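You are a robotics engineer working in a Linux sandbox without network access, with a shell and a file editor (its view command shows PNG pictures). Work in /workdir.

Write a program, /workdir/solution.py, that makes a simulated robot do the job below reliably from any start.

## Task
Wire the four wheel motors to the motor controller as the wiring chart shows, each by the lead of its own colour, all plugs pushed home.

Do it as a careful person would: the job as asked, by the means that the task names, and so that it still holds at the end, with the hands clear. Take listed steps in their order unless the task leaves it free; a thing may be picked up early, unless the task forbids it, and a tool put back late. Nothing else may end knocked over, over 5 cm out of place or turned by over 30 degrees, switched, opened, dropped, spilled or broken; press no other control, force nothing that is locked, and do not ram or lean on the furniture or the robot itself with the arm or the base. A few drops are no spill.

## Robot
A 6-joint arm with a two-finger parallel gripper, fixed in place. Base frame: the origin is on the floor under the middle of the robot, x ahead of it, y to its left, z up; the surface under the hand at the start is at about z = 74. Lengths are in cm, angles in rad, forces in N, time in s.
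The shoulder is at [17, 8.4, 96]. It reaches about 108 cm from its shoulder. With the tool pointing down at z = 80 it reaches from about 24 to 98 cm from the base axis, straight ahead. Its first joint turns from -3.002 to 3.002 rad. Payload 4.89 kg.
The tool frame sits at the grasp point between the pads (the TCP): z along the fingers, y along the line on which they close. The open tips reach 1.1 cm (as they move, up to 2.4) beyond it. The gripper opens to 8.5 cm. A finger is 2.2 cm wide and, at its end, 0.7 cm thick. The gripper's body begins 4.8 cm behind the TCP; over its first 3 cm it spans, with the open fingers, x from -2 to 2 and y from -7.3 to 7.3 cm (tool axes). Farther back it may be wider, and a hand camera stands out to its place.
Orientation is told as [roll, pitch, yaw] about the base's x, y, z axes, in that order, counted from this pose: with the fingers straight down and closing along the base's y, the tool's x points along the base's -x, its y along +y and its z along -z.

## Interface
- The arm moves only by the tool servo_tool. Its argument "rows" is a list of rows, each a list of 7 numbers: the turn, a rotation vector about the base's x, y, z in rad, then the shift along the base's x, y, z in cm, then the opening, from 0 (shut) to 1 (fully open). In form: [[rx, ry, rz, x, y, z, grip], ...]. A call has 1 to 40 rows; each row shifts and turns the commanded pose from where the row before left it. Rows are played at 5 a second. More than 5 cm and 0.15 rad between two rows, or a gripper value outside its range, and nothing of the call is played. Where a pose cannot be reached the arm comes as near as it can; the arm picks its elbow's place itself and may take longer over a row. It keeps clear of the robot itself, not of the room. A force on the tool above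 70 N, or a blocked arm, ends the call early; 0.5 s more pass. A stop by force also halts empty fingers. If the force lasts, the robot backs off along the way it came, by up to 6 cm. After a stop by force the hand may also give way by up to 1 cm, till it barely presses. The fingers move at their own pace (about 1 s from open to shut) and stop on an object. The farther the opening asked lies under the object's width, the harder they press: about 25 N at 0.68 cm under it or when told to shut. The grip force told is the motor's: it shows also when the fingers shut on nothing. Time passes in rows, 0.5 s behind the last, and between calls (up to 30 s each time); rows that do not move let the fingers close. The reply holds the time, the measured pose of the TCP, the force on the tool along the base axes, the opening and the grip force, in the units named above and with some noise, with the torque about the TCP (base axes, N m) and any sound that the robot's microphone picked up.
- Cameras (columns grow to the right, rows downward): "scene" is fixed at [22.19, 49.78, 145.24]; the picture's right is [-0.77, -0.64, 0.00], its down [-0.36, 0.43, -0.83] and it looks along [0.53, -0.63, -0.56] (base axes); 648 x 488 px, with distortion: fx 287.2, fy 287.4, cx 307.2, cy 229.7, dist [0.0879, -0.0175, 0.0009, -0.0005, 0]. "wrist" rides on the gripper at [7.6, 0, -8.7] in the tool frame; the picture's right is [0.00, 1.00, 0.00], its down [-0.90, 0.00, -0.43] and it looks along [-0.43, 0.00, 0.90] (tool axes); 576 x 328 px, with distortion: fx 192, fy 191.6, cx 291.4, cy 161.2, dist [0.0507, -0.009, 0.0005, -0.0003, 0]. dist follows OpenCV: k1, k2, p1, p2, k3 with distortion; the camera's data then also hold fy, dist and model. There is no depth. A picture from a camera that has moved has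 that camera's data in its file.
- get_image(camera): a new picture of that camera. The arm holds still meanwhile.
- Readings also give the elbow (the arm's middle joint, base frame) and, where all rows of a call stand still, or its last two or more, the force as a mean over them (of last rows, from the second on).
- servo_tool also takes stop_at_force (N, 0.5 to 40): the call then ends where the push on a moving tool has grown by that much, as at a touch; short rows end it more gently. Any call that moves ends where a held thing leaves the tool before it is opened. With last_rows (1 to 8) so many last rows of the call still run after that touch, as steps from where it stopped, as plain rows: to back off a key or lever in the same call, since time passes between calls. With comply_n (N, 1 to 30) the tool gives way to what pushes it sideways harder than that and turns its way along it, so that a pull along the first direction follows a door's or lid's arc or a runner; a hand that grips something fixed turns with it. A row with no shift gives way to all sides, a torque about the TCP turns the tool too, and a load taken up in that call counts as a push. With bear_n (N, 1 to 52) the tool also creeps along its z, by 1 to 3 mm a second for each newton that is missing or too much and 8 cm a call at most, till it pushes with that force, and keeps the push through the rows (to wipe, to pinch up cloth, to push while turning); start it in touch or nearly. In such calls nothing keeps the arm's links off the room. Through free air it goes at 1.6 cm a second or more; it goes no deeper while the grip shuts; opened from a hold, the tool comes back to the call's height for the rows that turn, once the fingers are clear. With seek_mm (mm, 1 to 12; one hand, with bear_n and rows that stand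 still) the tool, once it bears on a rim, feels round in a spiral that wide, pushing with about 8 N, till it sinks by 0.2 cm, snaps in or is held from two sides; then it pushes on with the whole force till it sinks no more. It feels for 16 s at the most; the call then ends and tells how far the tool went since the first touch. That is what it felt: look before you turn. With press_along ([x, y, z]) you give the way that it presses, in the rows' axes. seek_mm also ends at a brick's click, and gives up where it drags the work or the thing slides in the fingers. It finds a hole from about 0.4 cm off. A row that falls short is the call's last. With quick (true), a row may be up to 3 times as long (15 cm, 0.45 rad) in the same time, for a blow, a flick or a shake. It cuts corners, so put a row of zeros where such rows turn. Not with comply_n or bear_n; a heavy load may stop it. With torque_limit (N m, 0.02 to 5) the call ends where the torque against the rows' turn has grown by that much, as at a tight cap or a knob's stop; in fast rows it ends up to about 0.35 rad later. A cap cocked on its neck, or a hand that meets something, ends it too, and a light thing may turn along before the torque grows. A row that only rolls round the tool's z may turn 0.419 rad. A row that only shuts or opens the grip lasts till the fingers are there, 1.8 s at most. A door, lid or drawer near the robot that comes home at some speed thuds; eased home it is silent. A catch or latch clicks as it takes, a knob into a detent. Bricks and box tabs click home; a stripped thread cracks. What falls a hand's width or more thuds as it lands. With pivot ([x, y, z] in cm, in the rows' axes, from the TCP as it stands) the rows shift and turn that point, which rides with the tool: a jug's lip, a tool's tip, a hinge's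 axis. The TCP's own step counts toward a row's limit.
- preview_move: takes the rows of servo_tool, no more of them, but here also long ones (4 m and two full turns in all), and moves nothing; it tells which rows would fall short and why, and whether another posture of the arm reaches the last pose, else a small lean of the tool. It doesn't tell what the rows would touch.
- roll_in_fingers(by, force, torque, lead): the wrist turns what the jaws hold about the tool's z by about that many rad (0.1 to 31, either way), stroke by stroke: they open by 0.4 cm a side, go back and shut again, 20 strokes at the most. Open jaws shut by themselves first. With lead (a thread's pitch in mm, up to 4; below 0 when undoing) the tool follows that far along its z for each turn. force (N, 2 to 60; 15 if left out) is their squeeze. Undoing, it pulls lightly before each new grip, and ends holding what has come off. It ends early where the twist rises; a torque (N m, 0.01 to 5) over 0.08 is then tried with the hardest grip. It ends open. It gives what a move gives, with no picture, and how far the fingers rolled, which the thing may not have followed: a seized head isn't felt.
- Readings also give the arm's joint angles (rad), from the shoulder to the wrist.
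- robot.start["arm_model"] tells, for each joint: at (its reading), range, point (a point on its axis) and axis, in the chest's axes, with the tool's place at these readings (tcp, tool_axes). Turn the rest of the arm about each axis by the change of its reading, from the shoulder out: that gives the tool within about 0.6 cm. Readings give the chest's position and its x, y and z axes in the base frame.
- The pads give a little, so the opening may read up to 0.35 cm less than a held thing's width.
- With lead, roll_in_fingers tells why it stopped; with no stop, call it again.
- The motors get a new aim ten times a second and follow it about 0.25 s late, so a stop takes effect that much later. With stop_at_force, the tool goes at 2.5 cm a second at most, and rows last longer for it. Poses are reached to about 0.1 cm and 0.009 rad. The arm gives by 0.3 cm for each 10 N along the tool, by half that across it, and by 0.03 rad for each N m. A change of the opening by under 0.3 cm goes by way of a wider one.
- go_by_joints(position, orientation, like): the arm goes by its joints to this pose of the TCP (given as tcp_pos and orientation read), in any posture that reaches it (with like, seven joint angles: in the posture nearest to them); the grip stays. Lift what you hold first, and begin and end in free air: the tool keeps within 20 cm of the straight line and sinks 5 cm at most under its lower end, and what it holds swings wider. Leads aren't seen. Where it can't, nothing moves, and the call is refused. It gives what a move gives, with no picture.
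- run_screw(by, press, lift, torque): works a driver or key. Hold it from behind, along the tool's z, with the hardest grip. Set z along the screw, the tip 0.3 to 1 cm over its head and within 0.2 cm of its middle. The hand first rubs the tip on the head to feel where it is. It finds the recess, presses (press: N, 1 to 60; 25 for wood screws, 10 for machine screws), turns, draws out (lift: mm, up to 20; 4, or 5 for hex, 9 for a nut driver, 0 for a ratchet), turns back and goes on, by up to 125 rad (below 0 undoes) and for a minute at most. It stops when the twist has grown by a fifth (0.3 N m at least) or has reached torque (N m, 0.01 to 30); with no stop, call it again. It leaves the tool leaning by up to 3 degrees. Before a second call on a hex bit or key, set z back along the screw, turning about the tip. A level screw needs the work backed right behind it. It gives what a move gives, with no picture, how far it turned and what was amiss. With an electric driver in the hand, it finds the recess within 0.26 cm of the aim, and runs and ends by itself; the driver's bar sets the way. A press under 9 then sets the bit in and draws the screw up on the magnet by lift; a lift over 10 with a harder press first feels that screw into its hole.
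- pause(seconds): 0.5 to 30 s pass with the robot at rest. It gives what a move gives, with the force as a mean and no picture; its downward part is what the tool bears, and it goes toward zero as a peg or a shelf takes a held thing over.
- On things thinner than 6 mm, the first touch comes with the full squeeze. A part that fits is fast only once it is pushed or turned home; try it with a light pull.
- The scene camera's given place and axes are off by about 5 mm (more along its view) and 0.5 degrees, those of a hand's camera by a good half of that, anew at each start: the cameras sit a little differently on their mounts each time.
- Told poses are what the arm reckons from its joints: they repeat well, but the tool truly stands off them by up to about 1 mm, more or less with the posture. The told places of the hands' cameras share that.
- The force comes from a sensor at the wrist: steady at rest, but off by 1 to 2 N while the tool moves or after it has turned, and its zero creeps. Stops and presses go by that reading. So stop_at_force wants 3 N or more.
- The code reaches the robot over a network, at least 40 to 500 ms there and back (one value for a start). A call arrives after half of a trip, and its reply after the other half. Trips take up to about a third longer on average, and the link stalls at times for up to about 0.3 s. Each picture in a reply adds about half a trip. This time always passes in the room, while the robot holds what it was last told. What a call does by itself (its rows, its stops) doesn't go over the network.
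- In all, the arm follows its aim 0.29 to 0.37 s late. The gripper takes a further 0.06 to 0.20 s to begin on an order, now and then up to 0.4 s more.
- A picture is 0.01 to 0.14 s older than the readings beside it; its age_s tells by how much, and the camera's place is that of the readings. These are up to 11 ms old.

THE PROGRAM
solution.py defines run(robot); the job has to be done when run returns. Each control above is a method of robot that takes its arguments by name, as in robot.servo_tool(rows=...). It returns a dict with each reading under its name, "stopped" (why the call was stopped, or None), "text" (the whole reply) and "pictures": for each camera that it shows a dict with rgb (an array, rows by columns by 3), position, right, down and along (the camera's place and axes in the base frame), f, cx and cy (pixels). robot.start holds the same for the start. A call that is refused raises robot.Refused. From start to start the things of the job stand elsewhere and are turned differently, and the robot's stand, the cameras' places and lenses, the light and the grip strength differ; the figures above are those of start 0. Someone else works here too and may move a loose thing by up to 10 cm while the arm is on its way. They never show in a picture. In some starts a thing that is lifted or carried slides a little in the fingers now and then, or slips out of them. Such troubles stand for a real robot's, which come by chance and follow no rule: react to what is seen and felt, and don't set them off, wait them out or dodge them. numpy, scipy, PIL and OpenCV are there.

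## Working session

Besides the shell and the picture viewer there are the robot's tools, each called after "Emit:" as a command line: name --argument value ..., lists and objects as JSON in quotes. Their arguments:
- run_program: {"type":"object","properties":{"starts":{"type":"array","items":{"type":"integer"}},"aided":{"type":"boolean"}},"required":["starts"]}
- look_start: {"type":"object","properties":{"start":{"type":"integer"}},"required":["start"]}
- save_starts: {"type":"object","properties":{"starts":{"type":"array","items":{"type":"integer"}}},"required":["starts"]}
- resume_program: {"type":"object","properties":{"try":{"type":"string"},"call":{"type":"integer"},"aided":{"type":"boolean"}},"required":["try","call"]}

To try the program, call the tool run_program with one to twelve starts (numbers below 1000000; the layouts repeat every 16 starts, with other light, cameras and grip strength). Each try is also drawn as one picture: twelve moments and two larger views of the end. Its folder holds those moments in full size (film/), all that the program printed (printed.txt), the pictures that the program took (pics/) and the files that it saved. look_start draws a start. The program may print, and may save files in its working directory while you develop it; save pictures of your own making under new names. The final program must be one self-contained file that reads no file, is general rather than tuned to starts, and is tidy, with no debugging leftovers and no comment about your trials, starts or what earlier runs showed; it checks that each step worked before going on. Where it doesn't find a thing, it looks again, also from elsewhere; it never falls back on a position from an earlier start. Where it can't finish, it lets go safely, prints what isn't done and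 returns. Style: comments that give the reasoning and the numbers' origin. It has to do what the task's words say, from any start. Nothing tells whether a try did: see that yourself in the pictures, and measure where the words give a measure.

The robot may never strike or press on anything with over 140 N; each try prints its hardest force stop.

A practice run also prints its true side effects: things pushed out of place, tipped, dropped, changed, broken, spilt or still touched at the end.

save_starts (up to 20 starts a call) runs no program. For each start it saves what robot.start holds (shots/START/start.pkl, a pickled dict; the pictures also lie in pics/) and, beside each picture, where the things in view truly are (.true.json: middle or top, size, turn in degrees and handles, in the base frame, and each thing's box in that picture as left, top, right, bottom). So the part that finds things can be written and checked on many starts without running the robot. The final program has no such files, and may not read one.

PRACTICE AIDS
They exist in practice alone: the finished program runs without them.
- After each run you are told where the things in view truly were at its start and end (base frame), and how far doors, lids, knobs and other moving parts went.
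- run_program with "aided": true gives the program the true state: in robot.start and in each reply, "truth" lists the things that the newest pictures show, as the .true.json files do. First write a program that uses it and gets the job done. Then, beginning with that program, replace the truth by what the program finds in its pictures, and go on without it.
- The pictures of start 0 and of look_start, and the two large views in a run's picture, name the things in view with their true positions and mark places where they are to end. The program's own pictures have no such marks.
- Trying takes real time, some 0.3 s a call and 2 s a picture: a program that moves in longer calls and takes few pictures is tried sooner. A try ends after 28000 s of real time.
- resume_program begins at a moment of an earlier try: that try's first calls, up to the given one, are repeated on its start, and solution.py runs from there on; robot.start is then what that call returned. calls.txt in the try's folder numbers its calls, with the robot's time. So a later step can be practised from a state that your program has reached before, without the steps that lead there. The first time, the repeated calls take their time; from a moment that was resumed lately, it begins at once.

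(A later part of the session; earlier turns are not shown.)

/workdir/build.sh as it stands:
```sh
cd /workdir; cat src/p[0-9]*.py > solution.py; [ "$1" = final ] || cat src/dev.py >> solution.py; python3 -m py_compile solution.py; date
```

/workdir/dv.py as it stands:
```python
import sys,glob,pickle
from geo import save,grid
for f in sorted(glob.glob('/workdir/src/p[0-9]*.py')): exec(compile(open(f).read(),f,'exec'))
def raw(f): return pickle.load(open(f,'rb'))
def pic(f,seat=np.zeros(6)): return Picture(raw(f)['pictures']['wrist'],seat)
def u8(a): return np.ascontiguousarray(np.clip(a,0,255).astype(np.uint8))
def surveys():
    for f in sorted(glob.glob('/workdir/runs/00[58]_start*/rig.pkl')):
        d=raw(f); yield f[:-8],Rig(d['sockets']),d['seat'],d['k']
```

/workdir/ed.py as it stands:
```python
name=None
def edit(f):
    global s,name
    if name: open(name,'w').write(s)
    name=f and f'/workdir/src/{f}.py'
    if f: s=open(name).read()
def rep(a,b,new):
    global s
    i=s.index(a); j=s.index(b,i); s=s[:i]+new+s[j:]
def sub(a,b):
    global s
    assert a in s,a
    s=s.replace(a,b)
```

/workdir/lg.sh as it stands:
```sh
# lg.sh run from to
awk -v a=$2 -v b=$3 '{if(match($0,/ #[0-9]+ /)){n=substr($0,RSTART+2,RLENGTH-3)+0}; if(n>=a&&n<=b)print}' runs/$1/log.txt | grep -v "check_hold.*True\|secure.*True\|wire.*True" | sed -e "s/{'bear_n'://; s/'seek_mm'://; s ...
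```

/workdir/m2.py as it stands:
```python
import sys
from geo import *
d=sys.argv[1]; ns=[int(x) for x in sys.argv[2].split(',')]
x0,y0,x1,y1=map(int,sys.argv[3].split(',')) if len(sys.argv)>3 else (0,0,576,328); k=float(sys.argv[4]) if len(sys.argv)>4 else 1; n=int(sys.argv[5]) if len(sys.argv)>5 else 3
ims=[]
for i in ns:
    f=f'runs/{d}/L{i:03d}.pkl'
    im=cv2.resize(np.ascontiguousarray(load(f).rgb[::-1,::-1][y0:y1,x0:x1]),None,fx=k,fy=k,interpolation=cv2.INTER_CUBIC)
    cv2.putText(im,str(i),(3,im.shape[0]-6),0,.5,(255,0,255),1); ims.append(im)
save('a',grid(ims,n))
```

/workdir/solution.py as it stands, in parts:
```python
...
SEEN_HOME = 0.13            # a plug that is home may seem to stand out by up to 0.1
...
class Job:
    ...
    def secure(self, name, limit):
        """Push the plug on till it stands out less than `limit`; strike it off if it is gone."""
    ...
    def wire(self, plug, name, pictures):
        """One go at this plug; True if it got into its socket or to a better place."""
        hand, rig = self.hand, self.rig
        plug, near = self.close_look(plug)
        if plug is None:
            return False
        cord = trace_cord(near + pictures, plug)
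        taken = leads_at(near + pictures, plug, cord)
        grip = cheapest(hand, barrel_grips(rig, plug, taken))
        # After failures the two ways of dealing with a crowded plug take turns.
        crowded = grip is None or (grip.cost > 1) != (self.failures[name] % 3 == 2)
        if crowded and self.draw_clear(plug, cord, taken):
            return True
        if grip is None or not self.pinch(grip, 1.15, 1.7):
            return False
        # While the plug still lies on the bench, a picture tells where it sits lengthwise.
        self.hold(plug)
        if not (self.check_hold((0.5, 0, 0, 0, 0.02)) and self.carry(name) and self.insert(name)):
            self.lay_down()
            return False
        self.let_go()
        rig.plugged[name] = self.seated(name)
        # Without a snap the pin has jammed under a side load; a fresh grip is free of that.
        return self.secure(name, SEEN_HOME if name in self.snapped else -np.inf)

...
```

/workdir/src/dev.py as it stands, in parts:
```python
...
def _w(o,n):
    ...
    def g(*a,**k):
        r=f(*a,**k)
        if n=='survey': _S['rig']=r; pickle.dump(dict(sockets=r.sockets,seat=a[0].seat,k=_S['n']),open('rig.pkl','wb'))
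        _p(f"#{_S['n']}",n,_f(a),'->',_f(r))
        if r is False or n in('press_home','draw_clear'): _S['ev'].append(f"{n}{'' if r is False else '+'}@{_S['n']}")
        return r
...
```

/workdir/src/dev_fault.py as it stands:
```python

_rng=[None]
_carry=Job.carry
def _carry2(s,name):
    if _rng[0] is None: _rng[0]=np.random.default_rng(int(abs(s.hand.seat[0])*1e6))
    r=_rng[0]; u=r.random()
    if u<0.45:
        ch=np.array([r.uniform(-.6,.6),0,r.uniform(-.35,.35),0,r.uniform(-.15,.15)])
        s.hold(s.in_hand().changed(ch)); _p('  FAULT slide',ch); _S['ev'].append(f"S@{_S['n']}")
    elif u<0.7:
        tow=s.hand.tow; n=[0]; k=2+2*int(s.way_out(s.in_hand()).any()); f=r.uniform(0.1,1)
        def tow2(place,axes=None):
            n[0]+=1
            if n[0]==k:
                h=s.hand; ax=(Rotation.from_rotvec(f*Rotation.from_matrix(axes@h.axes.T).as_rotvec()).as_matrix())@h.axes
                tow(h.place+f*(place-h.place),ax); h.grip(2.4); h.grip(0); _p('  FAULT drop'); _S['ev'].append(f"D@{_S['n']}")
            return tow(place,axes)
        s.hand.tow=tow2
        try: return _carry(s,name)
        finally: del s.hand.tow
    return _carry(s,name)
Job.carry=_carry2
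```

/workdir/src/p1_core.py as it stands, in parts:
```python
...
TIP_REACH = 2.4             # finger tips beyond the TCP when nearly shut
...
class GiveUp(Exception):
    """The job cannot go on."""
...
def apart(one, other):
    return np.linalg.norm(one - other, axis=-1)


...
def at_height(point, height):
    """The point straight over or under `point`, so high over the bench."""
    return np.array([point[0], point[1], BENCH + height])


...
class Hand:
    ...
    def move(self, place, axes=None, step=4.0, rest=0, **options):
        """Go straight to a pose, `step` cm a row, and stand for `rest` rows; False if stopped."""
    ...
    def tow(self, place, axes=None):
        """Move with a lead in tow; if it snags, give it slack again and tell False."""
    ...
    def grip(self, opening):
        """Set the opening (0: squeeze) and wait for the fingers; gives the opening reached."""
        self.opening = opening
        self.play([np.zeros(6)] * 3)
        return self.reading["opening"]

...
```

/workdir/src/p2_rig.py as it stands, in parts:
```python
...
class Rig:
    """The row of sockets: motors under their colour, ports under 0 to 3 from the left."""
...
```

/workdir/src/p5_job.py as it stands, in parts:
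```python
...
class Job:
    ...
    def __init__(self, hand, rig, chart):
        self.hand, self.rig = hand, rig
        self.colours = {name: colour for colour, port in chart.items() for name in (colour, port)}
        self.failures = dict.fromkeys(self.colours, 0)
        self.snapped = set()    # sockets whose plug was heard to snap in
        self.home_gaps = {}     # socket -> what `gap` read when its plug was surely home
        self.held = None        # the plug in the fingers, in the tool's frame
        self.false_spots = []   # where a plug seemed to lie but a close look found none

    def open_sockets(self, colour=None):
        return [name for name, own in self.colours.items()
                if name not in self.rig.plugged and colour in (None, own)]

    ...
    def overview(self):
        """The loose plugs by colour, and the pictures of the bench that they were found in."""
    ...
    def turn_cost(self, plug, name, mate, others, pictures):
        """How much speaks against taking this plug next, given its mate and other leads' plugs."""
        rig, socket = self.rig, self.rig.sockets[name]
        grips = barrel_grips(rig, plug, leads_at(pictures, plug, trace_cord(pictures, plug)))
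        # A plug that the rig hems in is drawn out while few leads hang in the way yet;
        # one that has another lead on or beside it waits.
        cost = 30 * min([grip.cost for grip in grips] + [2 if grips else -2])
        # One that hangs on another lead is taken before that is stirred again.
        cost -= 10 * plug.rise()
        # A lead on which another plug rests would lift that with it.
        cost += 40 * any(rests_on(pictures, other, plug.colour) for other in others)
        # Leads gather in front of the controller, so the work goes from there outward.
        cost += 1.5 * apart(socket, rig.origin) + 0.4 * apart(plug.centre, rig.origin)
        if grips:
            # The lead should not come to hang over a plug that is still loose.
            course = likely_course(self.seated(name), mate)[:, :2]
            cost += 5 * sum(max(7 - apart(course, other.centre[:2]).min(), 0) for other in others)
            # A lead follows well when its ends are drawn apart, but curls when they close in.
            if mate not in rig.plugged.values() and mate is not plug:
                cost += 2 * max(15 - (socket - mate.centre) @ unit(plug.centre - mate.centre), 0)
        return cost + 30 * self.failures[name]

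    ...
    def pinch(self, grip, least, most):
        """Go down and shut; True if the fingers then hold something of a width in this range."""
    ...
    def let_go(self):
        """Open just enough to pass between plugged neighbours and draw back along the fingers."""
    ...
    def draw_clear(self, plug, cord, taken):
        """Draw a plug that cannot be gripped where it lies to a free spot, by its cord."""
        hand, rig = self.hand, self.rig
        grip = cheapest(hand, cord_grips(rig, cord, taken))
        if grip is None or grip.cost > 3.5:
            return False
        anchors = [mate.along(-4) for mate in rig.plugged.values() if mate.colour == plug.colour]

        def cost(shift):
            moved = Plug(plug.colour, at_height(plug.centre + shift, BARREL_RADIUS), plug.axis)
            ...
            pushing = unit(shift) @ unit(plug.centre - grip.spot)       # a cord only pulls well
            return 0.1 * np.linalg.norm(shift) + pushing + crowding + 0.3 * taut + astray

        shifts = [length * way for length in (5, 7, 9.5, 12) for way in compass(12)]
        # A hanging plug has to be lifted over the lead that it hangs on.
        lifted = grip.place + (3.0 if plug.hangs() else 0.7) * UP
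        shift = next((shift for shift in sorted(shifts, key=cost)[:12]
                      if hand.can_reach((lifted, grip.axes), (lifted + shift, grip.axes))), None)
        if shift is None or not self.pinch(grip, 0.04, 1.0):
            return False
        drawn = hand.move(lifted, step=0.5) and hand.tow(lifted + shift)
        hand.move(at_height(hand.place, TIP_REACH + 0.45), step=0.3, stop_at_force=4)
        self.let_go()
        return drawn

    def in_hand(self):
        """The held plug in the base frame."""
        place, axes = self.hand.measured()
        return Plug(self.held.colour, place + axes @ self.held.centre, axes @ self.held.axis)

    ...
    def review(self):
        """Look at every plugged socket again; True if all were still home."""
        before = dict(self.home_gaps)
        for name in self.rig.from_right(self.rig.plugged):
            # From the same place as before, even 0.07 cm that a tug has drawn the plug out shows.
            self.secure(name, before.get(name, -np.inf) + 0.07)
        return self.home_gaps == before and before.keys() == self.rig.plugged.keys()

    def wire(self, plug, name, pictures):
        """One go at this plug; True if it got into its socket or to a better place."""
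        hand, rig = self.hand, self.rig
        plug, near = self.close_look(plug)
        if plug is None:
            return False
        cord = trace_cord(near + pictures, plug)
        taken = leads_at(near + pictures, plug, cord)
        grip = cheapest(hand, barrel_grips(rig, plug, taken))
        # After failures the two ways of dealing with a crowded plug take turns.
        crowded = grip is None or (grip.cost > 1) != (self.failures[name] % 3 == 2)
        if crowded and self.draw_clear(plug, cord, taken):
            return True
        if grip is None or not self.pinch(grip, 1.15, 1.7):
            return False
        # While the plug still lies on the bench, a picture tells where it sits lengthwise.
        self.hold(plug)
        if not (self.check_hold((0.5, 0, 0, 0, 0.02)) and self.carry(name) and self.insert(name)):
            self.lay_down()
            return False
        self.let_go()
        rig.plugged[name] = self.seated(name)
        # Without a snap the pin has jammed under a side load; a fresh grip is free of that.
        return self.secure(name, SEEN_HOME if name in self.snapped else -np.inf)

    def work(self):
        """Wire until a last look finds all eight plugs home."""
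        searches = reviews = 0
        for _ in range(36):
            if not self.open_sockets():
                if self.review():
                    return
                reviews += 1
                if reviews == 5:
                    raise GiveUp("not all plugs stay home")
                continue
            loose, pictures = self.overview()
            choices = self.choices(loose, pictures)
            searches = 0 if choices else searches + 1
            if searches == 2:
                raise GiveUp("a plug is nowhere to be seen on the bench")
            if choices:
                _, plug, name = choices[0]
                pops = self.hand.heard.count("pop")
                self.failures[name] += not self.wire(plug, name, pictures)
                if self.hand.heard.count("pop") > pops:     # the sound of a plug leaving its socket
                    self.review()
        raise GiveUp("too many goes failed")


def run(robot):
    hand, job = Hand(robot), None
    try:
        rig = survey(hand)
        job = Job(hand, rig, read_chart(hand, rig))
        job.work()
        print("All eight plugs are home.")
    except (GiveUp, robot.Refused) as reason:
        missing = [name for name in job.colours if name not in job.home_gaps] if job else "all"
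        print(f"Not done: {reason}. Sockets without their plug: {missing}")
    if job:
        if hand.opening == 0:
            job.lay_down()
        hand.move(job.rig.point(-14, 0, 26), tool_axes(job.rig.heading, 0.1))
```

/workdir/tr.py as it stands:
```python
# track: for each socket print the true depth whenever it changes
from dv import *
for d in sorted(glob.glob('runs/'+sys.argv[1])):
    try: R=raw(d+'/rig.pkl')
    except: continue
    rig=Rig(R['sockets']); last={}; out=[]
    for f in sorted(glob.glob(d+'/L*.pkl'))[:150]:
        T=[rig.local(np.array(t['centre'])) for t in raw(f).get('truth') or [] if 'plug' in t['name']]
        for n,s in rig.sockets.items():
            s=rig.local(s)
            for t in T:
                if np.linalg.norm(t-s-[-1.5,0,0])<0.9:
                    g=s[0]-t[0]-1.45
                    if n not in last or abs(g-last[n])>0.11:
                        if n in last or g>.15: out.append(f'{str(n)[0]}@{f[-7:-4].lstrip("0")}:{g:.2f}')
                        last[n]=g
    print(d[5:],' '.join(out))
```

Emit:
run_program --starts '[66,68,69,71,72,73,74,79]' --aided true

```text
start 66: the program ran to its end; ended at 911 s after 604 calls; force stops 0; side effects: none; picture: runs/014_start66/film.png
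truly, at the start (base frame, cm): red motor lead middle [60.0, -13.5, 74.3]; red plug middle [78.6, -14.5, 74.7], turned -144.0 degrees; red plug middle [55.0, -31.4, 74.7], turned -144.0 degrees; yellow motor lead middle [55.3, -10.1, 74.4]; yellow plug middle [67.9, -10.6, 74.8], turned -141.0 degrees; yellow plug middle [53.1, -22.5, 74.8], turned -142.0 degrees; green motor lead middle [25.8, -63.2, 74.3]; green plug middle [30.3, -75.0, 74.7], turned -111.0 degrees; green plug middle [37.0, -57.2, 74.7], turned -111.0 degrees; blue motor lead middle [17.5, -42.0, 74.2]; blue plug middle [17.5, -60.6, 74.7], turned -129.0 degrees; blue plug middle [35.6, -38.1, 74.7], turned -129.0 degrees
truly, at the end (base frame, cm): red motor lead middle [55.9, -20.2, 76.4]; red plug middle [74.8, -15.4, 80.1], turned -135.0 degrees; red plug middle [51.3, -39.0, 79.5], turned -134.0 degrees; yellow motor lead middle [55.3, -22.2, 78.1]; yellow plug middle [65.6, -24.5, 80.1], turned -136.0 degrees; yellow plug middle [57.7, -32.7, 79.5], turned -133.0 degrees; green motor lead middle [41.8, -37.1, 78.5]; green plug middle [40.2, -50.0, 80.1], turned -138.0 degrees; green plug middle [54.5, -35.8, 79.4], turned -135.0 degrees; blue motor lead middle [31.3, -42.2, 76.5]; blue plug middle [31.0, -59.3, 80.0], turned -137.0 degrees; blue plug middle [48.2, -42.2, 79.5], turned -135.0 degrees
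All eight plugs are home.
cpu 36 mem 204 pics 151 draw_clear+@22 draw_clear+@28 D@44 carry@44 wire@44 thud@51 D@51 carry@51 wire@51 S@58 S@67 draw_clear+@75 S@82 S@91 thud@109 D@109 carry@109 wire@109 thud@116 D@116 carry@116 wire@116 press_home+@137 review@143

start 68: the program ran to its end; ended at 1800 s after 1221 calls; force stops 0; side effects: none; picture: runs/014_start68/film.png
truly, at the start (base frame, cm): red motor lead middle [58.8, -24.8, 74.3]; red plug middle [77.4, -24.2, 74.7], turned -140.0 degrees; red plug middle [55.3, -43.0, 74.7], turned -140.0 degrees; yellow motor lead middle [63.4, -28.5, 74.3]; yellow plug middle [75.7, -31.3, 74.7], turned -151.0 degrees; yellow plug middle [59.1, -40.4, 74.7], turned -151.0 degrees; green motor lead middle [25.0, -61.0, 74.3]; green plug middle [29.5, -72.8, 74.7], turned -111.0 degrees; green plug middle [36.2, -55.0, 74.7], turned -111.0 degrees; blue motor lead middle [21.2, -55.2, 74.3]; blue plug middle [21.6, -73.8, 74.7], turned -128.0 degrees; blue plug middle [39.3, -50.9, 74.7], turned -128.0 degrees
truly, at the end (base frame, cm): red motor lead middle [52.6, -37.5, 76.7]; red plug middle [71.3, -33.2, 80.0], turned -133.0 degrees; red plug middle [47.8, -56.6, 79.5], turned -136.0 degrees; yellow motor lead middle [51.9, -40.1, 77.6]; yellow plug middle [62.1, -42.3, 80.0], turned -135.0 degrees; yellow plug middle [54.1, -50.3, 79.5], turned -134.0 degrees; green motor lead middle [38.0, -56.3, 78.9]; green plug middle [36.6, -67.7, 80.0], turned -134.0 degrees; green plug middle [50.9, -53.4, 79.6], turned -134.0 degrees; blue motor lead middle [27.7, -60.4, 76.0]; blue plug middle [27.5, -77.0, 80.0], turned -135.0 degrees; blue plug middle [44.6, -59.8, 79.4], turned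 -135.0 degrees
Not done: too many goes failed. Sockets without their plug: []
cpu 94 mem 205 pics 266 draw_clear+@21 S@28 thud@37 D@37 carry@37 wire@37 press_home+@46 thud@54 D@54 carry@54 wire@54 D@61 carry@61 wire@61 D@68 carry@68 wire@68 S@75 thud@93 D@93 carry@93 wire@93 S@100 draw_clear+@108 draw_clear+@114 D@121 carry@121 wire@121 draw_clear+@127 draw_clear+@133 draw_clear+@139 draw_clear+@154 draw_clear+@160 draw_clear+@166 draw_clear+@172 draw_clear+@178 draw_clear+@184 draw_clear+@190 draw_clear+@196 draw_clear+@202 draw_clear+@208 draw_clear+@214 draw_clear+@220 draw_clear+@226 draw_clear+@232 pinch@238 draw_clear@238 carry@239 wire@239 D@246 carry@246 wire@246 S@253 press_home+@255 S@263 press_home+@265

start 69: the program ran to its end; ended at 923 s after 525 calls; force stops 0; side effects: none; picture: runs/014_start69/film.png
truly, at the start (base frame, cm): red motor lead middle [56.8, -5.6, 73.2]; red plug middle [74.8, -2.1, 74.7], turned -130.0 degrees; red plug middle [56.3, -23.9, 74.7], turned -130.0 degrees; yellow motor lead middle [77.9, -13.2, 74.3]; yellow plug middle [90.5, -12.2, 74.7], turned -134.0 degrees; yellow plug middle [77.2, -25.8, 74.7], turned -134.0 degrees; green motor lead middle [24.2, -42.1, 74.3]; green plug middle [26.2, -54.1, 74.7], turned -117.0 degrees; green plug middle [36.7, -38.6, 74.7], turned -120.0 degrees; blue motor lead middle [24.7, -39.2, 73.7]; blue plug middle [42.1, -45.8, 74.7], turned -159.0 degrees
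truly, at the end (base frame, cm): red motor lead middle [59.6, -23.7, 76.4]; red plug middle [78.4, -18.9, 80.1], turned -136.0 degrees; red plug middle [54.8, -42.5, 79.5], turned -134.0 degrees; yellow motor lead middle [58.7, -25.7, 78.7]; yellow plug middle [69.2, -28.2, 80.1], turned -135.0 degrees; yellow plug middle [61.2, -36.1, 79.6], turned -135.0 degrees; green motor lead middle [45.3, -40.8, 78.5]; green plug middle [43.7, -53.6, 80.0], turned -135.0 degrees; green plug middle [58.1, -39.3, 79.5], turned -135.0 degrees; blue motor lead middle [34.9, -45.8, 76.5]; blue plug middle [34.5, -62.8, 80.1], turned -136.0 degrees; blue plug middle [51.7, -45.7, 79.5], turned -135.0 degrees
All eight plugs are home.
cpu 26 mem 205 pics 132 draw_clear+@22 S@38 press_home+@40 thud@48 D@48 carry@48 wire@48 S@55 D@64 carry@64 wire@64 S@71 S@80 thud@90 D@90 carry@90 wire@90 S@97 thud@106 D@106 carry@106 wire@106 S@122

start 71: the program ran to its end; ended at 2179 s after 1168 calls; force stops 0; side effects: none; picture: runs/014_start71/film.png
truly, at the start (base frame, cm): red motor lead middle [55.6, -5.3, 74.3]; red plug middle [73.9, -1.8, 74.7], turned -130.0 degrees; red plug middle [55.0, -23.9, 74.7], turned -130.0 degrees; yellow motor lead middle [66.3, -8.8, 74.3]; yellow plug middle [78.9, -7.7, 74.7], turned -134.0 degrees; yellow plug middle [65.8, -21.5, 74.7], turned -134.0 degrees; green motor lead middle [34.1, -35.5, 74.3]; green plug middle [25.9, -45.1, 74.7], turned -172.0 degrees; green plug middle [44.7, -42.4, 74.7], turned -172.0 degrees; blue motor lead middle [16.9, -45.9, 74.3]; blue plug middle [20.4, -64.2, 74.7], turned -118.0 degrees; blue plug middle [34.1, -38.7, 74.8], turned -118.0 degrees
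truly, at the end (base frame, cm): red motor lead middle [55.9, -20.1, 76.4]; red plug middle [74.8, -15.5, 80.1], turned -134.0 degrees; red plug middle [51.4, -39.0, 79.5], turned -135.0 degrees; yellow motor lead middle [55.2, -22.2, 78.3]; yellow plug middle [65.7, -24.7, 80.1], turned -134.0 degrees; yellow plug middle [57.7, -32.6, 79.5], turned -135.0 degrees; green motor lead middle [40.9, -35.3, 76.1]; green plug middle [35.5, -47.8, 74.8], turned -159.0 degrees; green plug middle [54.5, -35.8, 79.5], turned -135.0 degrees; blue motor lead middle [19.2, -42.3, 75.3]; blue plug middle [31.0, -59.3, 80.0], turned -134.0 degrees; blue plug middle [26.9, -38.0, 74.8], turned -150.0 degrees
Not done: too many goes failed. Sockets without their plug: ['green', 3]
cpu 90 mem 205 pics 256 draw_clear+@32 D@48 carry@48 wire@48 thud@55 D@55 carry@55 wire@55 S@62 S@71 S@80 insert@81 wire@81 S@88 D@97 carry@97 wire@97 S@104 draw_clear+@112 draw_clear+@118 draw_clear+@124 draw_clear+@130 draw_clear+@136 draw_clear+@142 draw_clear+@148 draw_clear+@154 draw_clear+@160 draw_clear+@166 draw_clear+@172 draw_clear+@178 draw_clear+@184 draw_clear+@190 draw_clear+@196 draw_clear+@202 draw_clear+@208 draw_clear+@214 draw_clear+@220 draw_clear+@226 draw_clear+@232 draw_clear+@238 draw_clear+@244 draw_clear+@250 draw_clear+@256

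start 72: the program ran to its end; ended at 963 s after 603 calls; force stops 0; side effects: none; picture: runs/014_start72/film.png
truly, at the start (base frame, cm): red motor lead middle [58.3, -16.9, 72.9]; red plug middle [74.8, -8.7, 74.7], turned -116.0 degrees; red plug middle [62.5, -34.7, 74.8], turned -116.0 degrees; yellow motor lead middle [60.6, -30.2, 74.3]; yellow plug middle [70.5, -22.4, 74.7], turned -101.0 degrees; yellow plug middle [67.0, -41.1, 74.7], turned -101.0 degrees; green motor lead middle [29.5, -74.5, 74.3]; green plug middle [34.3, -86.2, 74.7], turned -109.0 degrees; green plug middle [40.4, -68.2, 74.7], turned -109.0 degrees; blue motor lead middle [36.2, -60.3, 74.3]; blue plug middle [30.4, -77.9, 74.8], turned -148.0 degrees; blue plug middle [54.7, -62.3, 74.7], turned -147.0 degrees
truly, at the end (base frame, cm): red motor lead middle [63.0, -34.1, 76.4]; red plug middle [81.9, -29.6, 80.1], turned -135.0 degrees; red plug middle [58.4, -53.1, 79.5], turned -137.0 degrees; yellow motor lead middle [62.4, -36.4, 78.0]; yellow plug middle [72.7, -38.8, 80.1], turned -135.0 degrees; yellow plug middle [64.8, -46.8, 79.5], turned -135.0 degrees; green motor lead middle [48.8, -51.4, 78.8]; green plug middle [47.3, -64.2, 80.1], turned -136.0 degrees; green plug middle [61.6, -49.9, 79.6], turned -135.0 degrees; blue motor lead middle [38.5, -56.3, 76.4]; blue plug middle [38.1, -73.4, 80.0], turned -135.0 degrees; blue plug middle [55.2, -56.3, 79.5], turned -135.0 degrees
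All eight plugs are home.
cpu 35 mem 205 pics 143 draw_clear+@21 S@28 S@37 S@46 press_home+@48 press_home+@49 D@57 carry@57 wire@57 S@64 S@73 press_home+@75 thud@83 D@83 carry@83 wire@83 draw_clear+@89 draw_clear+@95 draw_clear+@101 thud@117 D@117 carry@117 wire@117 S@133

start 73: the program ran to its end; ended at 926 s after 500 calls; force stops 0; side effects: none; picture: runs/014_start73/film.png
truly, at the start (base frame, cm): red motor lead middle [61.4, -19.7, 74.2]; red plug middle [79.8, -16.8, 74.7], turned -132.0 degrees; red plug middle [60.4, -38.3, 74.7], turned -132.0 degrees; yellow motor lead middle [84.1, -18.4, 74.3]; yellow plug middle [97.5, -21.2, 74.7], turned -154.0 degrees; yellow plug middle [80.3, -29.5, 74.7], turned -154.0 degrees; green motor lead middle [36.5, -62.1, 74.5]; green plug middle [34.9, -74.9, 74.7], turned -140.0 degrees; green plug middle [49.0, -62.0, 74.7], turned -140.0 degrees; blue motor lead middle [37.0, -63.7, 74.3]; blue plug middle [36.0, -82.1, 74.7], turned -133.0 degrees; blue plug middle [55.6, -60.5, 74.7], turned -127.0 degrees
truly, at the end (base frame, cm): red motor lead middle [66.4, -30.8, 76.3]; red plug middle [85.4, -26.1, 80.1], turned -133.0 degrees; red plug middle [62.0, -49.6, 79.5], turned -135.0 degrees; yellow motor lead middle [64.7, -34.4, 77.4]; yellow plug middle [76.2, -35.3, 80.0], turned -133.0 degrees; yellow plug middle [68.3, -43.2, 79.5], turned -135.0 degrees; green motor lead middle [52.3, -47.8, 78.9]; green plug middle [50.7, -60.6, 80.1], turned -135.0 degrees; green plug middle [65.1, -46.4, 79.6], turned -135.0 degrees; blue motor lead middle [41.9, -52.9, 76.4]; blue plug middle [41.6, -69.9, 80.1], turned -135.0 degrees; blue plug middle [58.8, -52.7, 79.5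], turned -136.0 degrees
All eight plugs are home.
cpu 27 mem 205 pics 122 draw_clear+@20 S@27 S@36 press_home+@38 S@46 S@55 thud@73 D@73 carry@73 wire@73 S@80 press_home+@82 thud@90 D@90 carry@90 wire@90 draw_clear+@96

start 74: the program ran to its end; ended at 1407 s after 934 calls; force stops 0; side effects: none; picture: runs/014_start74/film.png
truly, at the start (base frame, cm): red motor lead middle [65.5, -32.1, 74.3]; red plug middle [84.1, -32.9, 74.7], turned -141.0 degrees; red plug middle [60.8, -50.2, 74.7], turned -143.0 degrees; yellow motor lead middle [56.9, -33.3, 74.4]; yellow plug middle [67.1, -40.8, 74.7], turned -175.0 degrees; yellow plug middle [48.3, -42.6, 74.7], turned -176.0 degrees; green motor lead middle [22.7, -50.1, 74.3]; green plug middle [19.9, -62.4, 74.7], turned -144.0 degrees; green plug middle [35.3, -51.3, 74.7], turned -144.0 degrees; blue motor lead middle [21.9, -66.8, 74.3]; blue plug middle [22.7, -85.1, 74.7], turned -130.0 degrees; blue plug middle [41.4, -62.9, 74.7], turned -130.0 degrees
truly, at the end (base frame, cm): red motor lead middle [51.8, -38.5, 76.1]; red plug middle [71.3, -33.2, 79.9], turned -134.0 degrees; red plug middle [47.8, -56.7, 79.5], turned -135.0 degrees; yellow motor lead middle [52.6, -39.8, 77.1]; yellow plug middle [62.1, -42.3, 80.0], turned -136.0 degrees; yellow plug middle [54.1, -50.3, 79.6], turned -135.0 degrees; green motor lead middle [38.2, -55.0, 78.1]; green plug middle [36.7, -67.7, 79.9], turned -137.0 degrees; green plug middle [51.0, -53.5, 79.4], turned -135.0 degrees; blue motor lead middle [26.4, -60.2, 76.6]; blue plug middle [27.4, -77.0, 80.1], turned -135.0 degrees; blue plug middle [44.6, -59.8, 79.5], turned -135.0 degrees
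All eight plugs are home.
cpu 71 mem 205 pics 215 draw_clear+@20 draw_clear+@26 thud@33 D@33 carry@33 wire@33 thud@40 D@40 carry@40 wire@40 draw_clear+@55 thud@62 D@62 carry@62 wire@62 S@69 insert@70 wire@70 S@77 press_home+@79 draw_clear+@86 draw_clear+@92 D@108 carry@108 wire@108 draw_clear+@114 draw_clear+@120 draw_clear+@126 pinch@132 draw_clear@132 D@133 carry@133 wire@133 S@149 press_home+@151 draw_clear+@158 S@165 S@174 D@183 carry@183 wire@183 draw_clear+@189 S@196 press_home+@201 review@207

start 79: the program ran to its end; ended at 1807 s after 1251 calls; force stops 0; side effects: none; picture: runs/014_start79/film.png
truly, at the start (base frame, cm): red motor lead middle [52.2, -5.1, 73.9]; red plug middle [68.2, 4.2, 74.7], turned -111.0 degrees; red plug middle [57.9, -22.8, 74.7], turned -111.0 degrees; yellow motor lead middle [69.3, -9.4, 74.3]; yellow plug middle [81.9, -9.7, 74.7], turned -140.0 degrees; yellow plug middle [67.3, -21.9, 74.7], turned -140.0 degrees; green motor lead middle [21.7, -41.1, 74.3]; green plug middle [22.8, -53.7, 74.7], turned -126.0 degrees; green plug middle [34.0, -38.4, 74.7], turned -126.0 degrees; blue motor lead middle [30.9, -49.4, 74.2]; blue plug middle [33.6, -67.9, 74.7], turned -121.0 degrees; blue plug middle [48.7, -43.1, 74.7], turned -121.0 degrees
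truly, at the end (base frame, cm): red motor lead middle [59.5, -16.5, 76.3]; red plug middle [78.4, -11.9, 80.1], turned -135.0 degrees; red plug middle [54.9, -35.4, 79.5], turned -135.0 degrees; yellow motor lead middle [58.8, -18.8, 78.0]; yellow plug middle [69.2, -21.1, 80.0], turned -135.0 degrees; yellow plug middle [61.2, -29.1, 79.5], turned -134.0 degrees; green motor lead middle [45.0, -34.2, 78.5]; green plug middle [43.7, -46.6, 80.0], turned -135.0 degrees; green plug middle [58.0, -32.2, 79.6], turned -134.0 degrees; blue motor lead middle [32.5, -36.5, 75.4]; blue plug middle [26.1, -54.7, 74.8], turned -159.0 degrees; blue plug middle [51.7, -38.6, 79.5], turned -135.0 degrees
Not done: too many goes failed. Sockets without their plug: ['blue']
cpu 109 mem 282 pics 284 draw_clear+@20 draw_clear+@26 D@33 carry@33 wire@33 draw_clear+@49 S@56 S@65 D@74 carry@74 wire@74 thud@81 D@81 carry@81 wire@81 S@88 thud@97 D@97 carry@97 wire@97 draw_clear+@103 D@110 carry@110 wire@110 draw_clear+@116 D@128 carry@128 wire@128 draw_clear+@139 S@146 draw_clear+@154 draw_clear+@160 draw_clear+@166 draw_clear+@177 thud@184 D@184 carry@184 wire@184 draw_clear+@199 draw_clear+@205 draw_clear+@211 draw_clear+@217 draw_clear+@223 draw_clear+@234 draw_clear+@240 draw_clear+@246 draw_clear+@252 draw_clear+@263 draw_clear+@269 draw_clear+@275 S@282
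```

```bash
cd /workdir && cat > dl.sh <<'EOF'
sh lg.sh $1 $2 $3 400 | grep "close_look\|cheapest\|False" | sed -e 's/^[0-9]* //; s/close_look (.*) -> //; s/#[0-9]* cheapest ([()]*) ->//; s/lean//; s/ 0.75\]/]/' | awk '/^#[0-9]* \(/{printf "\n"} {printf "%s", $0}'; echo
EOF
sh dl.sh 014_start71 110 150; sh dl.sh 014_start68 150 200; sh dl.sh 014_start79 195 256; python3 m2.py 014_start71 110,116,122,128 0,0,576,328 0.7 4; cp v/a.png v/1.png; python3 m2.py 014_start68 158,164,170,176 0,0,576,328 0.7 4; cp v/a.png v/2.png; python3 m2.py 014_start79 203,209,215,238 0,0,576,328 0.7 4; python3 -c "
import cv2,numpy as np
cv2.imwrite('v/a.png',np.vstack([cv2.imread(f'v/{n}.png') for n in '12a']))"
```

```text
#112 (b[-7.43 -6.69]@2/0) grip[-7.73 -6.7 ] 0.15 op3.2 c0.00 e0.0 grip[-10.88 -6.79] 0.03 op1.7 c0.10 e0.0
#118 (b[ -8.74 -11.69]@-4/0) grip[ -9.04 -11.67] 0.15 op3.2 c0.00 e0.0 grip[-12.18 -11.38] 0.03 op1.7 c0.13 e0.0
#124 (b[-15.66 -18.27]@-12/0) grip[-15.96 -18.21] 0.15 op3.2 c0.13 e0.0 grip[-19.04 -17.58] 0.03 op1.7 c0.15 e0.0
#130 (b[-19.22 -21.73]@-13/0) grip[-19.51 -21.66] 0.15 op3.2 c0.00 e0.0 grip[-22.58 -20.96] 0.03 op1.7 c0.15 e0.0
#136 (b[-20.55 -26.5]@-15/0) grip[-20.84 -26.42] 0.15 op3.2 c0.00 e0.0 grip[-23.86 -25.54] 0.03 op1.7 c0.16 e0.0
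#142 (b[-19.13 -21.45]@-14/0) grip[-19.42 -21.37] 0.15 op3.2 c0.00 e0.0 grip[-22.47 -20.59] 0.03 op1.7 c0.15 e0.0
#148 (b[-20.48 -26.23]@-16/0) grip[-20.77 -26.15] 0.15 op3.2 c0.00 e0.0 grip[-23.78 -25.23] 0.03 op1.7 c0.16 e0.0

#154 (y[-4.96 24.73]@1/0) grip[-5.26 24.72] 0.32 op3.2 c0.25 e0.0 grip[-8.41 24.66] 0.03 op1.7 c0.11 e0.0
#160 (y[-8.4 21.58]@4/0) grip[-8.7 21.56] 0.15 op3.2 c0.00 e0.0 grip[-11.84 21.32] 0.03 op1.7 c0.12 e0.0
#166 (y[-9.72 16.49]@-1/0) grip[-10.02 16.5 ] 0.15 op3.2 c0.00 e0.0 grip[-16.15 16.31] 0.03 op1.7 c0.45 e0.0
#172 (g[-19.89 -16.55]@50/0) grip[-20.08 -16.78] 0.15 op2.3 c0.83 e0.0 grip[-22.09 -19.21] 0.03 op1.7 c0.34 e0.0
#178 (g[-22.94 -19.95]@75/0) grip[-23.02 -20.24] 0.15 op3.2 c0.00 e0.0 grip[-23.89 -23.26] 0.03 op1.7 c0.36 e0.0
#184 (g[-23.11 -26.07]@96/0) grip[-23.08 -26.37] 0.15 op3.2 c0.00 e0.0 grip[-22.82 -29.51] 0.03 op1.7 c0.39 e0.0
#190 (g[-21.27 -29.25]@103/0) grip[-21.2 -29.54] 0.15 op3.2 c0.00 e0.0 grip[-20.47 -32.6 ] 0.03 op1.7 c0.35 e0.0
#196 (g[-21.37 -34.23]@122/0) grip[-21.21 -34.49] 0.15 op3.2 c0.00 e0.0 grip[-19.52 -37.15] 0.03 op1.7 c0.29 e0.0

#199 (g[-19.13 -3.39]@30/0) grip[-19.39 -3.54] 0.15 op3.2 c0.00 e0.0 grip[-22.07 -5.2 ] 0.03 op1.7 c0.23 e0.0
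#205 (g[-20.85 -7.56]@38/0) grip[-21.09 -7.74] 0.15 op3.2 c0.00 e0.0 grip[-23.56 -9.69] 0.03 op1.7 c0.24 e0.0
#211 (g[-17.45 -3.88]@34/0) grip[-17.7 -4.04] 0.15 op3.2 c0.00 e0.0 grip[-20.31 -5.8 ] 0.03 op1.7 c0.22 e0.0
#217 (g[-21.28 -6.67]@40/0) grip[-21.51 -6.86] 0.15 op3.2 c0.00 e0.0 grip[-23.91 -8.9 ] 0.03 op1.7 c0.25 e0.0
#223 (g[-16.41 -5.51]@31/0) grip[-16.67 -5.66] 0.15 op3.2 c0.00 e0.0 grip[-19.36 -7.3 ] 0.03 op1.7 c0.21 e0.0
#234 (g[-21.7 -5.62]@45/0) grip[-21.92 -5.83] 0.15 op3.2 c0.00 e0.0 grip[-24.16 -8.04] 0.03 op1.7 c0.26 e0.0
#240 (g[-16.96 -4.26]@34/0) grip[-17.21 -4.43] 0.15 op3.2 c0.00 e0.0 grip[-19.81 -6.2 ] 0.03 op1.7 c0.22 e0.0
#246 (g[-20.78 -7.38]@37/0) grip[-21.02 -7.56] 0.15 op3.2 c0.00 e0.0 grip[-23.54 -9.45] 0.03 op1.7 c0.24 e0.0
#252 (g[-17.44 -3.56]@32/0) grip[-17.69 -3.72] 0.15 op3.2 c0.00 e0.0 grip[-20.33 -5.45] 0.03 op1.7 c0.22 e0.0
```

View /workdir/v/a.png

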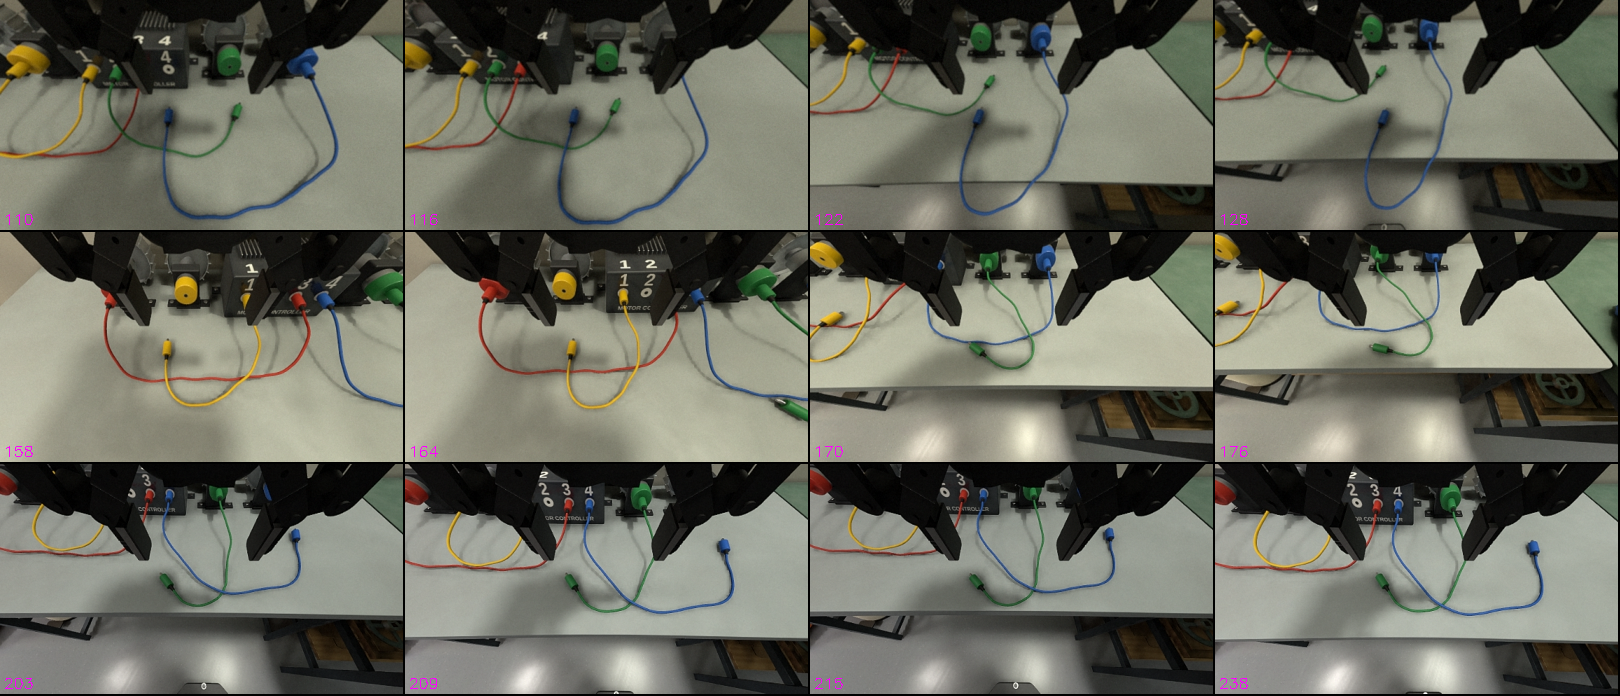

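```bash
cd /workdir && cat > e.py <<'EOF'
from ed import *
edit('p5_job')
sub('''        self.failures = dict.fromkeys(self.colours, 0)
''','''        self.failures = dict.fromkeys(self.colours, 0)
        self.tolerance = dict.fromkeys(self.colours, 1.0)   # the dearest grip worth trying
''')
sub('return cost + 30 * self.failures[name]','''# One mishap may be chance; after more, other plugs go first, which changes the scene.
        return cost + 10 * self.failures[name] ** 2''')
sub('''        """Draw a plug that cannot be gripped where it lies to a free spot, by its cord."""''','''        """Draw a crowded plug to a free spot by its cord; False if there is no way to try it."""''')
rep('''        if shift is None or not self.pinch(grip, 0.04''','''    def in_hand''','''        if shift is None:
            return False
        if self.pinch(grip, 0.04, 1.0):
            if hand.move(lifted, step=0.5):
                hand.tow(lifted + shift)
            hand.move(at_height(hand.place, TIP_REACH + 0.45), step=0.3, stop_at_force=4)
            self.let_go()
        return True

''')
sub('''"""One go at this plug; True if it got into its socket or to a better place."""''','''"""One go at this plug, to get it home or to a better place; False if that went amiss."""''')
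rep('''        # After failures the two ways''','''        # While the plug still lies''','''        # Neither way of dealing with a crowded plug goes on for ever: each draw makes a poorer
        # grip acceptable, and after two grips that missed none is. The next look tells the result.
        tolerance = self.tolerance[name]
        if (grip is None or grip.cost > tolerance) and self.draw_clear(plug, cord, taken):
            self.tolerance[name] = max(1.5 * tolerance, 1)
            return tolerance < 2
        if grip is None or not self.pinch(grip, 1.15, 1.7):
            self.tolerance[name] = min(tolerance, 1) - 0.6
            return False
        self.tolerance[name] = 1.0
''')
rep('''        searches = reviews = 0''','''def run(robot)''','''        goes = searches = 0
        for _ in range(5):
            while self.open_sockets():
                loose, pictures = self.overview()
                choices = self.choices(loose, pictures)
                goes, searches = goes + 1, 0 if choices else searches + 1
                if searches == 2:
                    raise GiveUp("a plug is nowhere to be seen on the bench")
                if goes > 6 * len(self.colours):
                    raise GiveUp("six goes a plug were not enough")
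                if choices:
                    _, plug, name = choices[0]
                    pops = self.hand.heard.count("pop")     # the sound of a plug leaving a socket
                    self.failures[name] += not self.wire(plug, name, pictures)
                    if self.hand.heard.count("pop") > pops:
                        self.review()
            if self.review():
                return
        raise GiveUp("not all plugs stay home")


''')
edit(None)
EOF
python3 e.py; sh lg.sh 014_start71 80 81; sh lg.sh 014_start74 69 70;  sh lg.sh 014_start68 238 239; sh lg.sh 014_start72 46 50; python3 tr.py '014_*'; python3 t10.py '014_*' | grep "#" | sort | uniq | head
```

```text
592 FAULT slide [-0.58 0. -0.18 0. 0.07]
602 #80 carry (3) -> True
602 hold: fit [0. 0. 0.] tilt 0>0 held [0.29 0. 2.09] true [0.63 0.02 0.25] tilt 83
602 #81 check_hold ((0 0 0.15 0 0.03)) -> False
602 #81 insert (3) -> False
612 #81 lay_down () -> None
612 #81 wire (b[-6.73 -6.77 0.75]@7/0 3) -> False
396 FAULT slide [-0.54 0. -0.12 0. 0.14]
407 #69 carry (1) -> True
407 hold: fit [0. 0. 0.] tilt -0>-0 held [0.26 0. 2.08] true [0.6 0.01 0.02] tilt 82
407 #70 check_hold ((0 0 0.15 0 0.03)) -> False
407 #70 insert (1) -> False
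415 #70 lay_down () -> None
415 #70 wire (g[-11.57 -7. 0.75]@-6/0 1) -> False
1502 #238 close_look (g[-13.71 -37.45 0.75]@85/0) -> (g[-13.72 -37.44 0.75]@85/0)
1502 #238 cheapest () -> grip[-13.75 -37.74] lean0.15 op2.3 c0.05 e0.0
1502 #238 cheapest () -> grip[-14.06 -40.87] lean0.03 op1.7 c1.81 e0.0
1515 st [-13.97 -40.97 2.83] {F4} op 1.76 [1.56, 1.77, 5.16]
1519 #238 pinch (grip[-14.06 -40.87] lean0.03 op1.7 c1.81 e0.0 0.04 1.00) -> False
1519 #238 draw_clear (g[-13.72 -37.44 0.75]@85/0 arr4) -> False
1530 #238 pinch (grip[-13.75 -37.74] lean0.15 op2.3 c0.05 e0.0 1.15 1.70) -> True
1530 hold: fit [0. 0. 0.] tilt -0>-0 held [-0.32 0. 1.97] true [0.04 0.01 0.05] tilt 90
1546 st [-10.53 -10.91 10.93] {F6} op 1.48 
1548 #239 carry (1) -> False
1557 #239 lay_down () -> None
1557 #239 wire (g[-13.71 -37.45 0.75]@85/0 1) -> False
251 FAULT slide [ 0.08 0. 0.3 0. -0.13]
262 #46 carry (0) -> True
262 hold: fit [0. 0. 0.] tilt 0>0 held [-0.43 0. 1.92] true [-0.04 -0.02 -0.26] tilt 98
268 st [-3.4 6.78 6.93] {F4} op 1.48 
285 st [-2.97 6.67 7.02] 15, 3} sank ['went: [0.12, -0.29, 0.05]'] op 1.48 [-5.11, 5.78, 0.05]
287 st [-2.96 6.68 7.04] {F10} op 1.48 
287 #47 insert (0) -> True
292 #48 gap (0) -> 0.48
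303 #48 pinch (grip[-2.38 6.75] lean0.15 op2.6 c0.00 e0.0 1.10 1.80) -> True
320 st [-2.56 6.76 7.18] 20, 1} ['went: [0.16, -0.16, 0.01]'] op 1.48 [-3.66, 6.8, 1.44]
324 #48 press_home (0 0.48) -> 0.23
326 #49 gap (0) -> 0.26
337 #49 pinch (grip[-2.15 6.75] lean0.15 op2.6 c0.00 e0.0 1.10 1.80) -> True
344 st [-2.31 6.78 7.34] 20, 1} sank ['went: [0.2, -0.19, 0.15]', 'heard: snap'] op 1.48 [-6.46, 5.97, 1.12]
347 #49 press_home (0 0.26) -> 0.28
349 #50 gap (0) -> 0.05
014_start66 
014_start68 0@45:0.43 0@46:0.08
014_start69 1@39:0.36 1@40:0.00
014_start71 
014_start72 0@47:0.49 0@48:0.20 0@49:-0.01 r@74:0.47 r@75:0.04
014_start73 1@37:0.49 1@38:0.13 g@56:0.25 b@81:0.53 b@82:0.11
014_start74 y@78:0.19 y@79:-0.02
014_start79 
runs/014_start79 #125 miss g[-18. -26.   1.]
```

```bash
cd /workdir && sh lg.sh 014_start73 55 57; grep " gap" runs/014_start73/log.txt | tail -9 | cut -d' ' -f4- | tr '\n' ' '; cat > t13.py <<'EOF'
from dv import *
import re
# true gap relative to the run's median vs. the program's final gap readings
for d in sorted(glob.glob('runs/'+sys.argv[1])):
    R=raw(d+'/rig.pkl'); rig=Rig(R['sockets']); G={}
    for f in sorted(glob.glob(d+'/L*.pkl'))[-8:]:
        for t in raw(f).get('truth') or []:
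            for n,s in rig.sockets.items():
                if 'plug' in t['name'] and apart(np.array(t['centre']),s)<2.1: G[str(n)]=(t['centre'][0]-t['centre'][1])/2**.5
    g=dict(re.findall(r'gap \((\w+)\) -> (\S+)',open(d+'/log.txt').read())); m=np.median(list(G.values()))
    print(d[5:],' '.join(f'{n[0]}:{100*(m-G[n]):.0f}/{100*float(g[n]):.0f}' for n in sorted(G)))
EOF
echo; python3 t13.py '01[34]_*'
```

```text
390 FAULT slide [0.6 0. 0.08 0. 0.04]
399 #55 carry (green) -> True
399 hold: fit [-0. 0. -0.67] tilt 0>0 held [-0.8 0. 2.64] true [-0.67 0.02 -0.05] tilt 87
407 st [ -2.88 -18.13 8.48] {F4} op 1.48 
415 st [ -1.96 -18.05 8.16] 15, 3} sank ['went: [0.71, -0.6, -0.36]', 'heard: snap'] op 1.48 [-4.59, 6.0, 0.16]
417 st [ -1.94 -18.05 8.17] {F10} op 1.48 
417 #56 insert (green) -> True
422 #57 gap (green) -> -0.01
(yellow) -> 0.02 (blue) -> -0.07 (green) -> -0.05 (3) -> 0.04 (2) -> 0.01 (1) -> 0.04 (0) -> 0.04 (yellow) -> 0.03 (red) -> 0.02 
013_start48 0:0/4 1:0/7 2:-7/6 3:0/3 b:0/-8 g:0/-6 r:-7/4 y:-7/-2
013_start49 0:0/2 1:0/5 2:0/-0 3:7/2 b:0/-9 g:7/-4 r:0/-6 y:0/-1
013_start51 0:7/4 1:0/6 2:0/3 3:0/7 b:7/-10 g:7/-5 r:0/2 y:0/14
013_start54 0:7/9 1:0/5 2:0/4 3:-0/1 b:0/-3 g:-0/1 r:-7/2 y:0/0
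013_start59 0:-7/0 1:0/0 2:0/-2 3:0/-3 b:0/-9 g:0/-11 r:0/-5 y:0/-0
013_start60 0:0/5 1:-7/6 2:0/6 3:0/8 b:0/-10 g:0/-8 r:-7/1 y:0/-2
013_start61 0:0/0 1:-7/3 2:0/2 3:0/1 b:7/-5 g:0/-7 r:0/-3 y:0/-4
013_start62 0:0/3 1:0/7 2:7/3 3:0/5 b:0/-7 g:0/-9 r:-7/6 y:0/12
014_start66 0:-7/3 1:0/9 2:0/4 3:-7/-1 b:0/-5 g:7/-8 r:7/-0 y:14/16
014_start68 0:0/-0 1:7/5 2:0/-1 3:0/-3 b:-7/-10 g:7/-10 r:-7/3 y:0/4
014_start69 0:0/5 1:-7/6 2:0/4 3:-7/3 b:0/-8 g:0/-1 r:0/1 y:-7/-0
014_start71 0:-0/-1 1:0/7 2:-7/-1 b:0/-9 r:0/3 y:-7/2
014_start72 0:-7/6 1:0/5 2:0/3 3:0/5 b:0/-8 g:0/-6 r:0/-3 y:0/-8
014_start73 0:0/4 1:0/4 2:-7/1 3:0/4 b:0/-7 g:14/-5 r:0/2 y:0/3
014_start74 0:0/1 1:-7/11 2:-7/3 3:0/2 b:0/-6 g:0/5 r:-7/9 y:0/-2
014_start79 0:0/-1 1:7/8 2:0/4 3:0/1 g:0/-4 r:0/-1 y:0/1
```

```bash
cd /workdir && for r in 014_start66 013_start51 013_start62 013_start48 014_start74; do echo $r; grep "gap (yellow\|press_home\|bear_n': 20" runs/$r/log.txt | sed "s/{'bear_n'.*1}//; s/  */ /g" | cut -c1-150; done; python3 - <<'EOF'
from dv import *
for d in ('014_start66','013_start51'):
    rig=Rig(raw(f'runs/{d}/rig.pkl')['sockets']); last=None
    for f in sorted(glob.glob(f'runs/{d}/L*.pkl')):
        for t in raw(f)['truth']:
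            if t['name']=='yellow plug' and apart(np.array(t['centre']),rig.sockets['yellow'])<2.1:
                s=(t['centre'],t['yaw'],t['tilt'])
                if s!=last: print(d,f[-7:-4],s); last=s
EOF
```

```text
014_start66
347 #60 gap (yellow) -> 0.12
874 st [-2.46 -6.7 7.27] ['went: [0.06, -0.01, 0.0]'] op 1.47 [-5.86, 5.31, 0.67]
878 #137 press_home (3 0.08) -> 0.05
887 #142 gap (yellow) -> 0.13
906 #150 gap (yellow) -> 0.16
013_start51
698 #92 gap (yellow) -> 0.03
798 #108 gap (yellow) -> 0.13
829 st [-2.44 18.09 7.73] ['went: [0.02, 0.0, 0.0]'] op 1.48 [-4.89, 6.55, 0.58]
833 #108 press_home (yellow 0.13) -> 0.01
835 #109 gap (yellow) -> 0.11
863 #117 gap (yellow) -> 0.14
013_start62
443 #72 gap (yellow) -> 0.20
458 st [-2.42 17.98 7.75] row 6: sank ['went: [0.13, -0.15, 0.08]', 'heard: snap'] op 1.47 [-8.21, 6.61, 1.49]
461 #72 press_home (yellow 0.20) -> 0.20
463 #73 gap (yellow) -> 0.07
750 #119 gap (yellow) -> 0.12
013_start48
584 #86 gap (yellow) -> 0.00
603 #93 gap (yellow) -> 0.02
635 st [-2.4 31. 7.7] ['went: [0.01, -0.02, 0.0]'] op 1.48 [-5.29, 5.57, 1.57]
639 #94 press_home (red 0.07) -> 0.02
660 #102 gap (yellow) -> -0.02
014_start74
481 #79 gap (yellow) -> 0.23
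500 st [-2.25 18. 7.86] row 6: sank ['went: [0.21, -0.25, 0.09]', 'heard: snap'] op 1.5 [-5.07, 6.85, 0.7]
503 #79 press_home (yellow 0.23) -> 0.33
504 #80 gap (yellow) -> -0.06
1013 st [-2.47 31.07 7.76] row 6: sank ['went: [0.17, -0.11, 0.03]', 'heard: snap'] op 1.5 [-3.53, 7.42, 1.87]
1016 #151 press_home (red 0.31) -> 0.20
1370 st [-2.43 -6.71 7.33] ['went: [0.01, -0.03, 0.0]'] op 1.5 [-1.77, 8.45, 1.75]
1374 #201 press_home (3 0.06) -> 0.03
1383 #206 gap (yellow) -> -0.01
1402 #214 gap (yellow) -> -0.02
014_start66 059 ([65.6, -24.5, 80.1], -136.0, 87)
014_start66 067 ([65.6, -24.5, 80.1], -136.0, 88)
013_start51 091 ([62.1, -35.3, 80.1], -135.0, 88)
013_start51 098 ([62.1, -35.3, 79.9], -136.0, 93)
013_start51 108 ([62.1, -35.3, 79.9], -136.0, 92)
```

```bash
cd /workdir && cat > e.py <<'EOF'
from ed import *
edit('p5_job')
sub('''        # Without a snap the pin has jammed under a side load; a fresh grip is free of that.
        return self.secure(name, SEEN_HOME if name in self.snapped else -np.inf)''','''        # Under a side load the pin may jam short of home; a fresh grip is free of that.
        return self.secure(name, -np.inf)''')
edit(None)
EOF
python3 e.py; sh build.sh; cat src/dev_fault.py >> solution.py; sed -i "s/if r is False or n in('press_home','draw_clear'):/if (r is False and n not in('wire','carry')) or n=='draw_clear' or (n=='press_home' and (r is None or r>0.09)):/" solution.py src/dev.py; python3 -m py_compile solution.py
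```

```text
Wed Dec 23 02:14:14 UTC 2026
```

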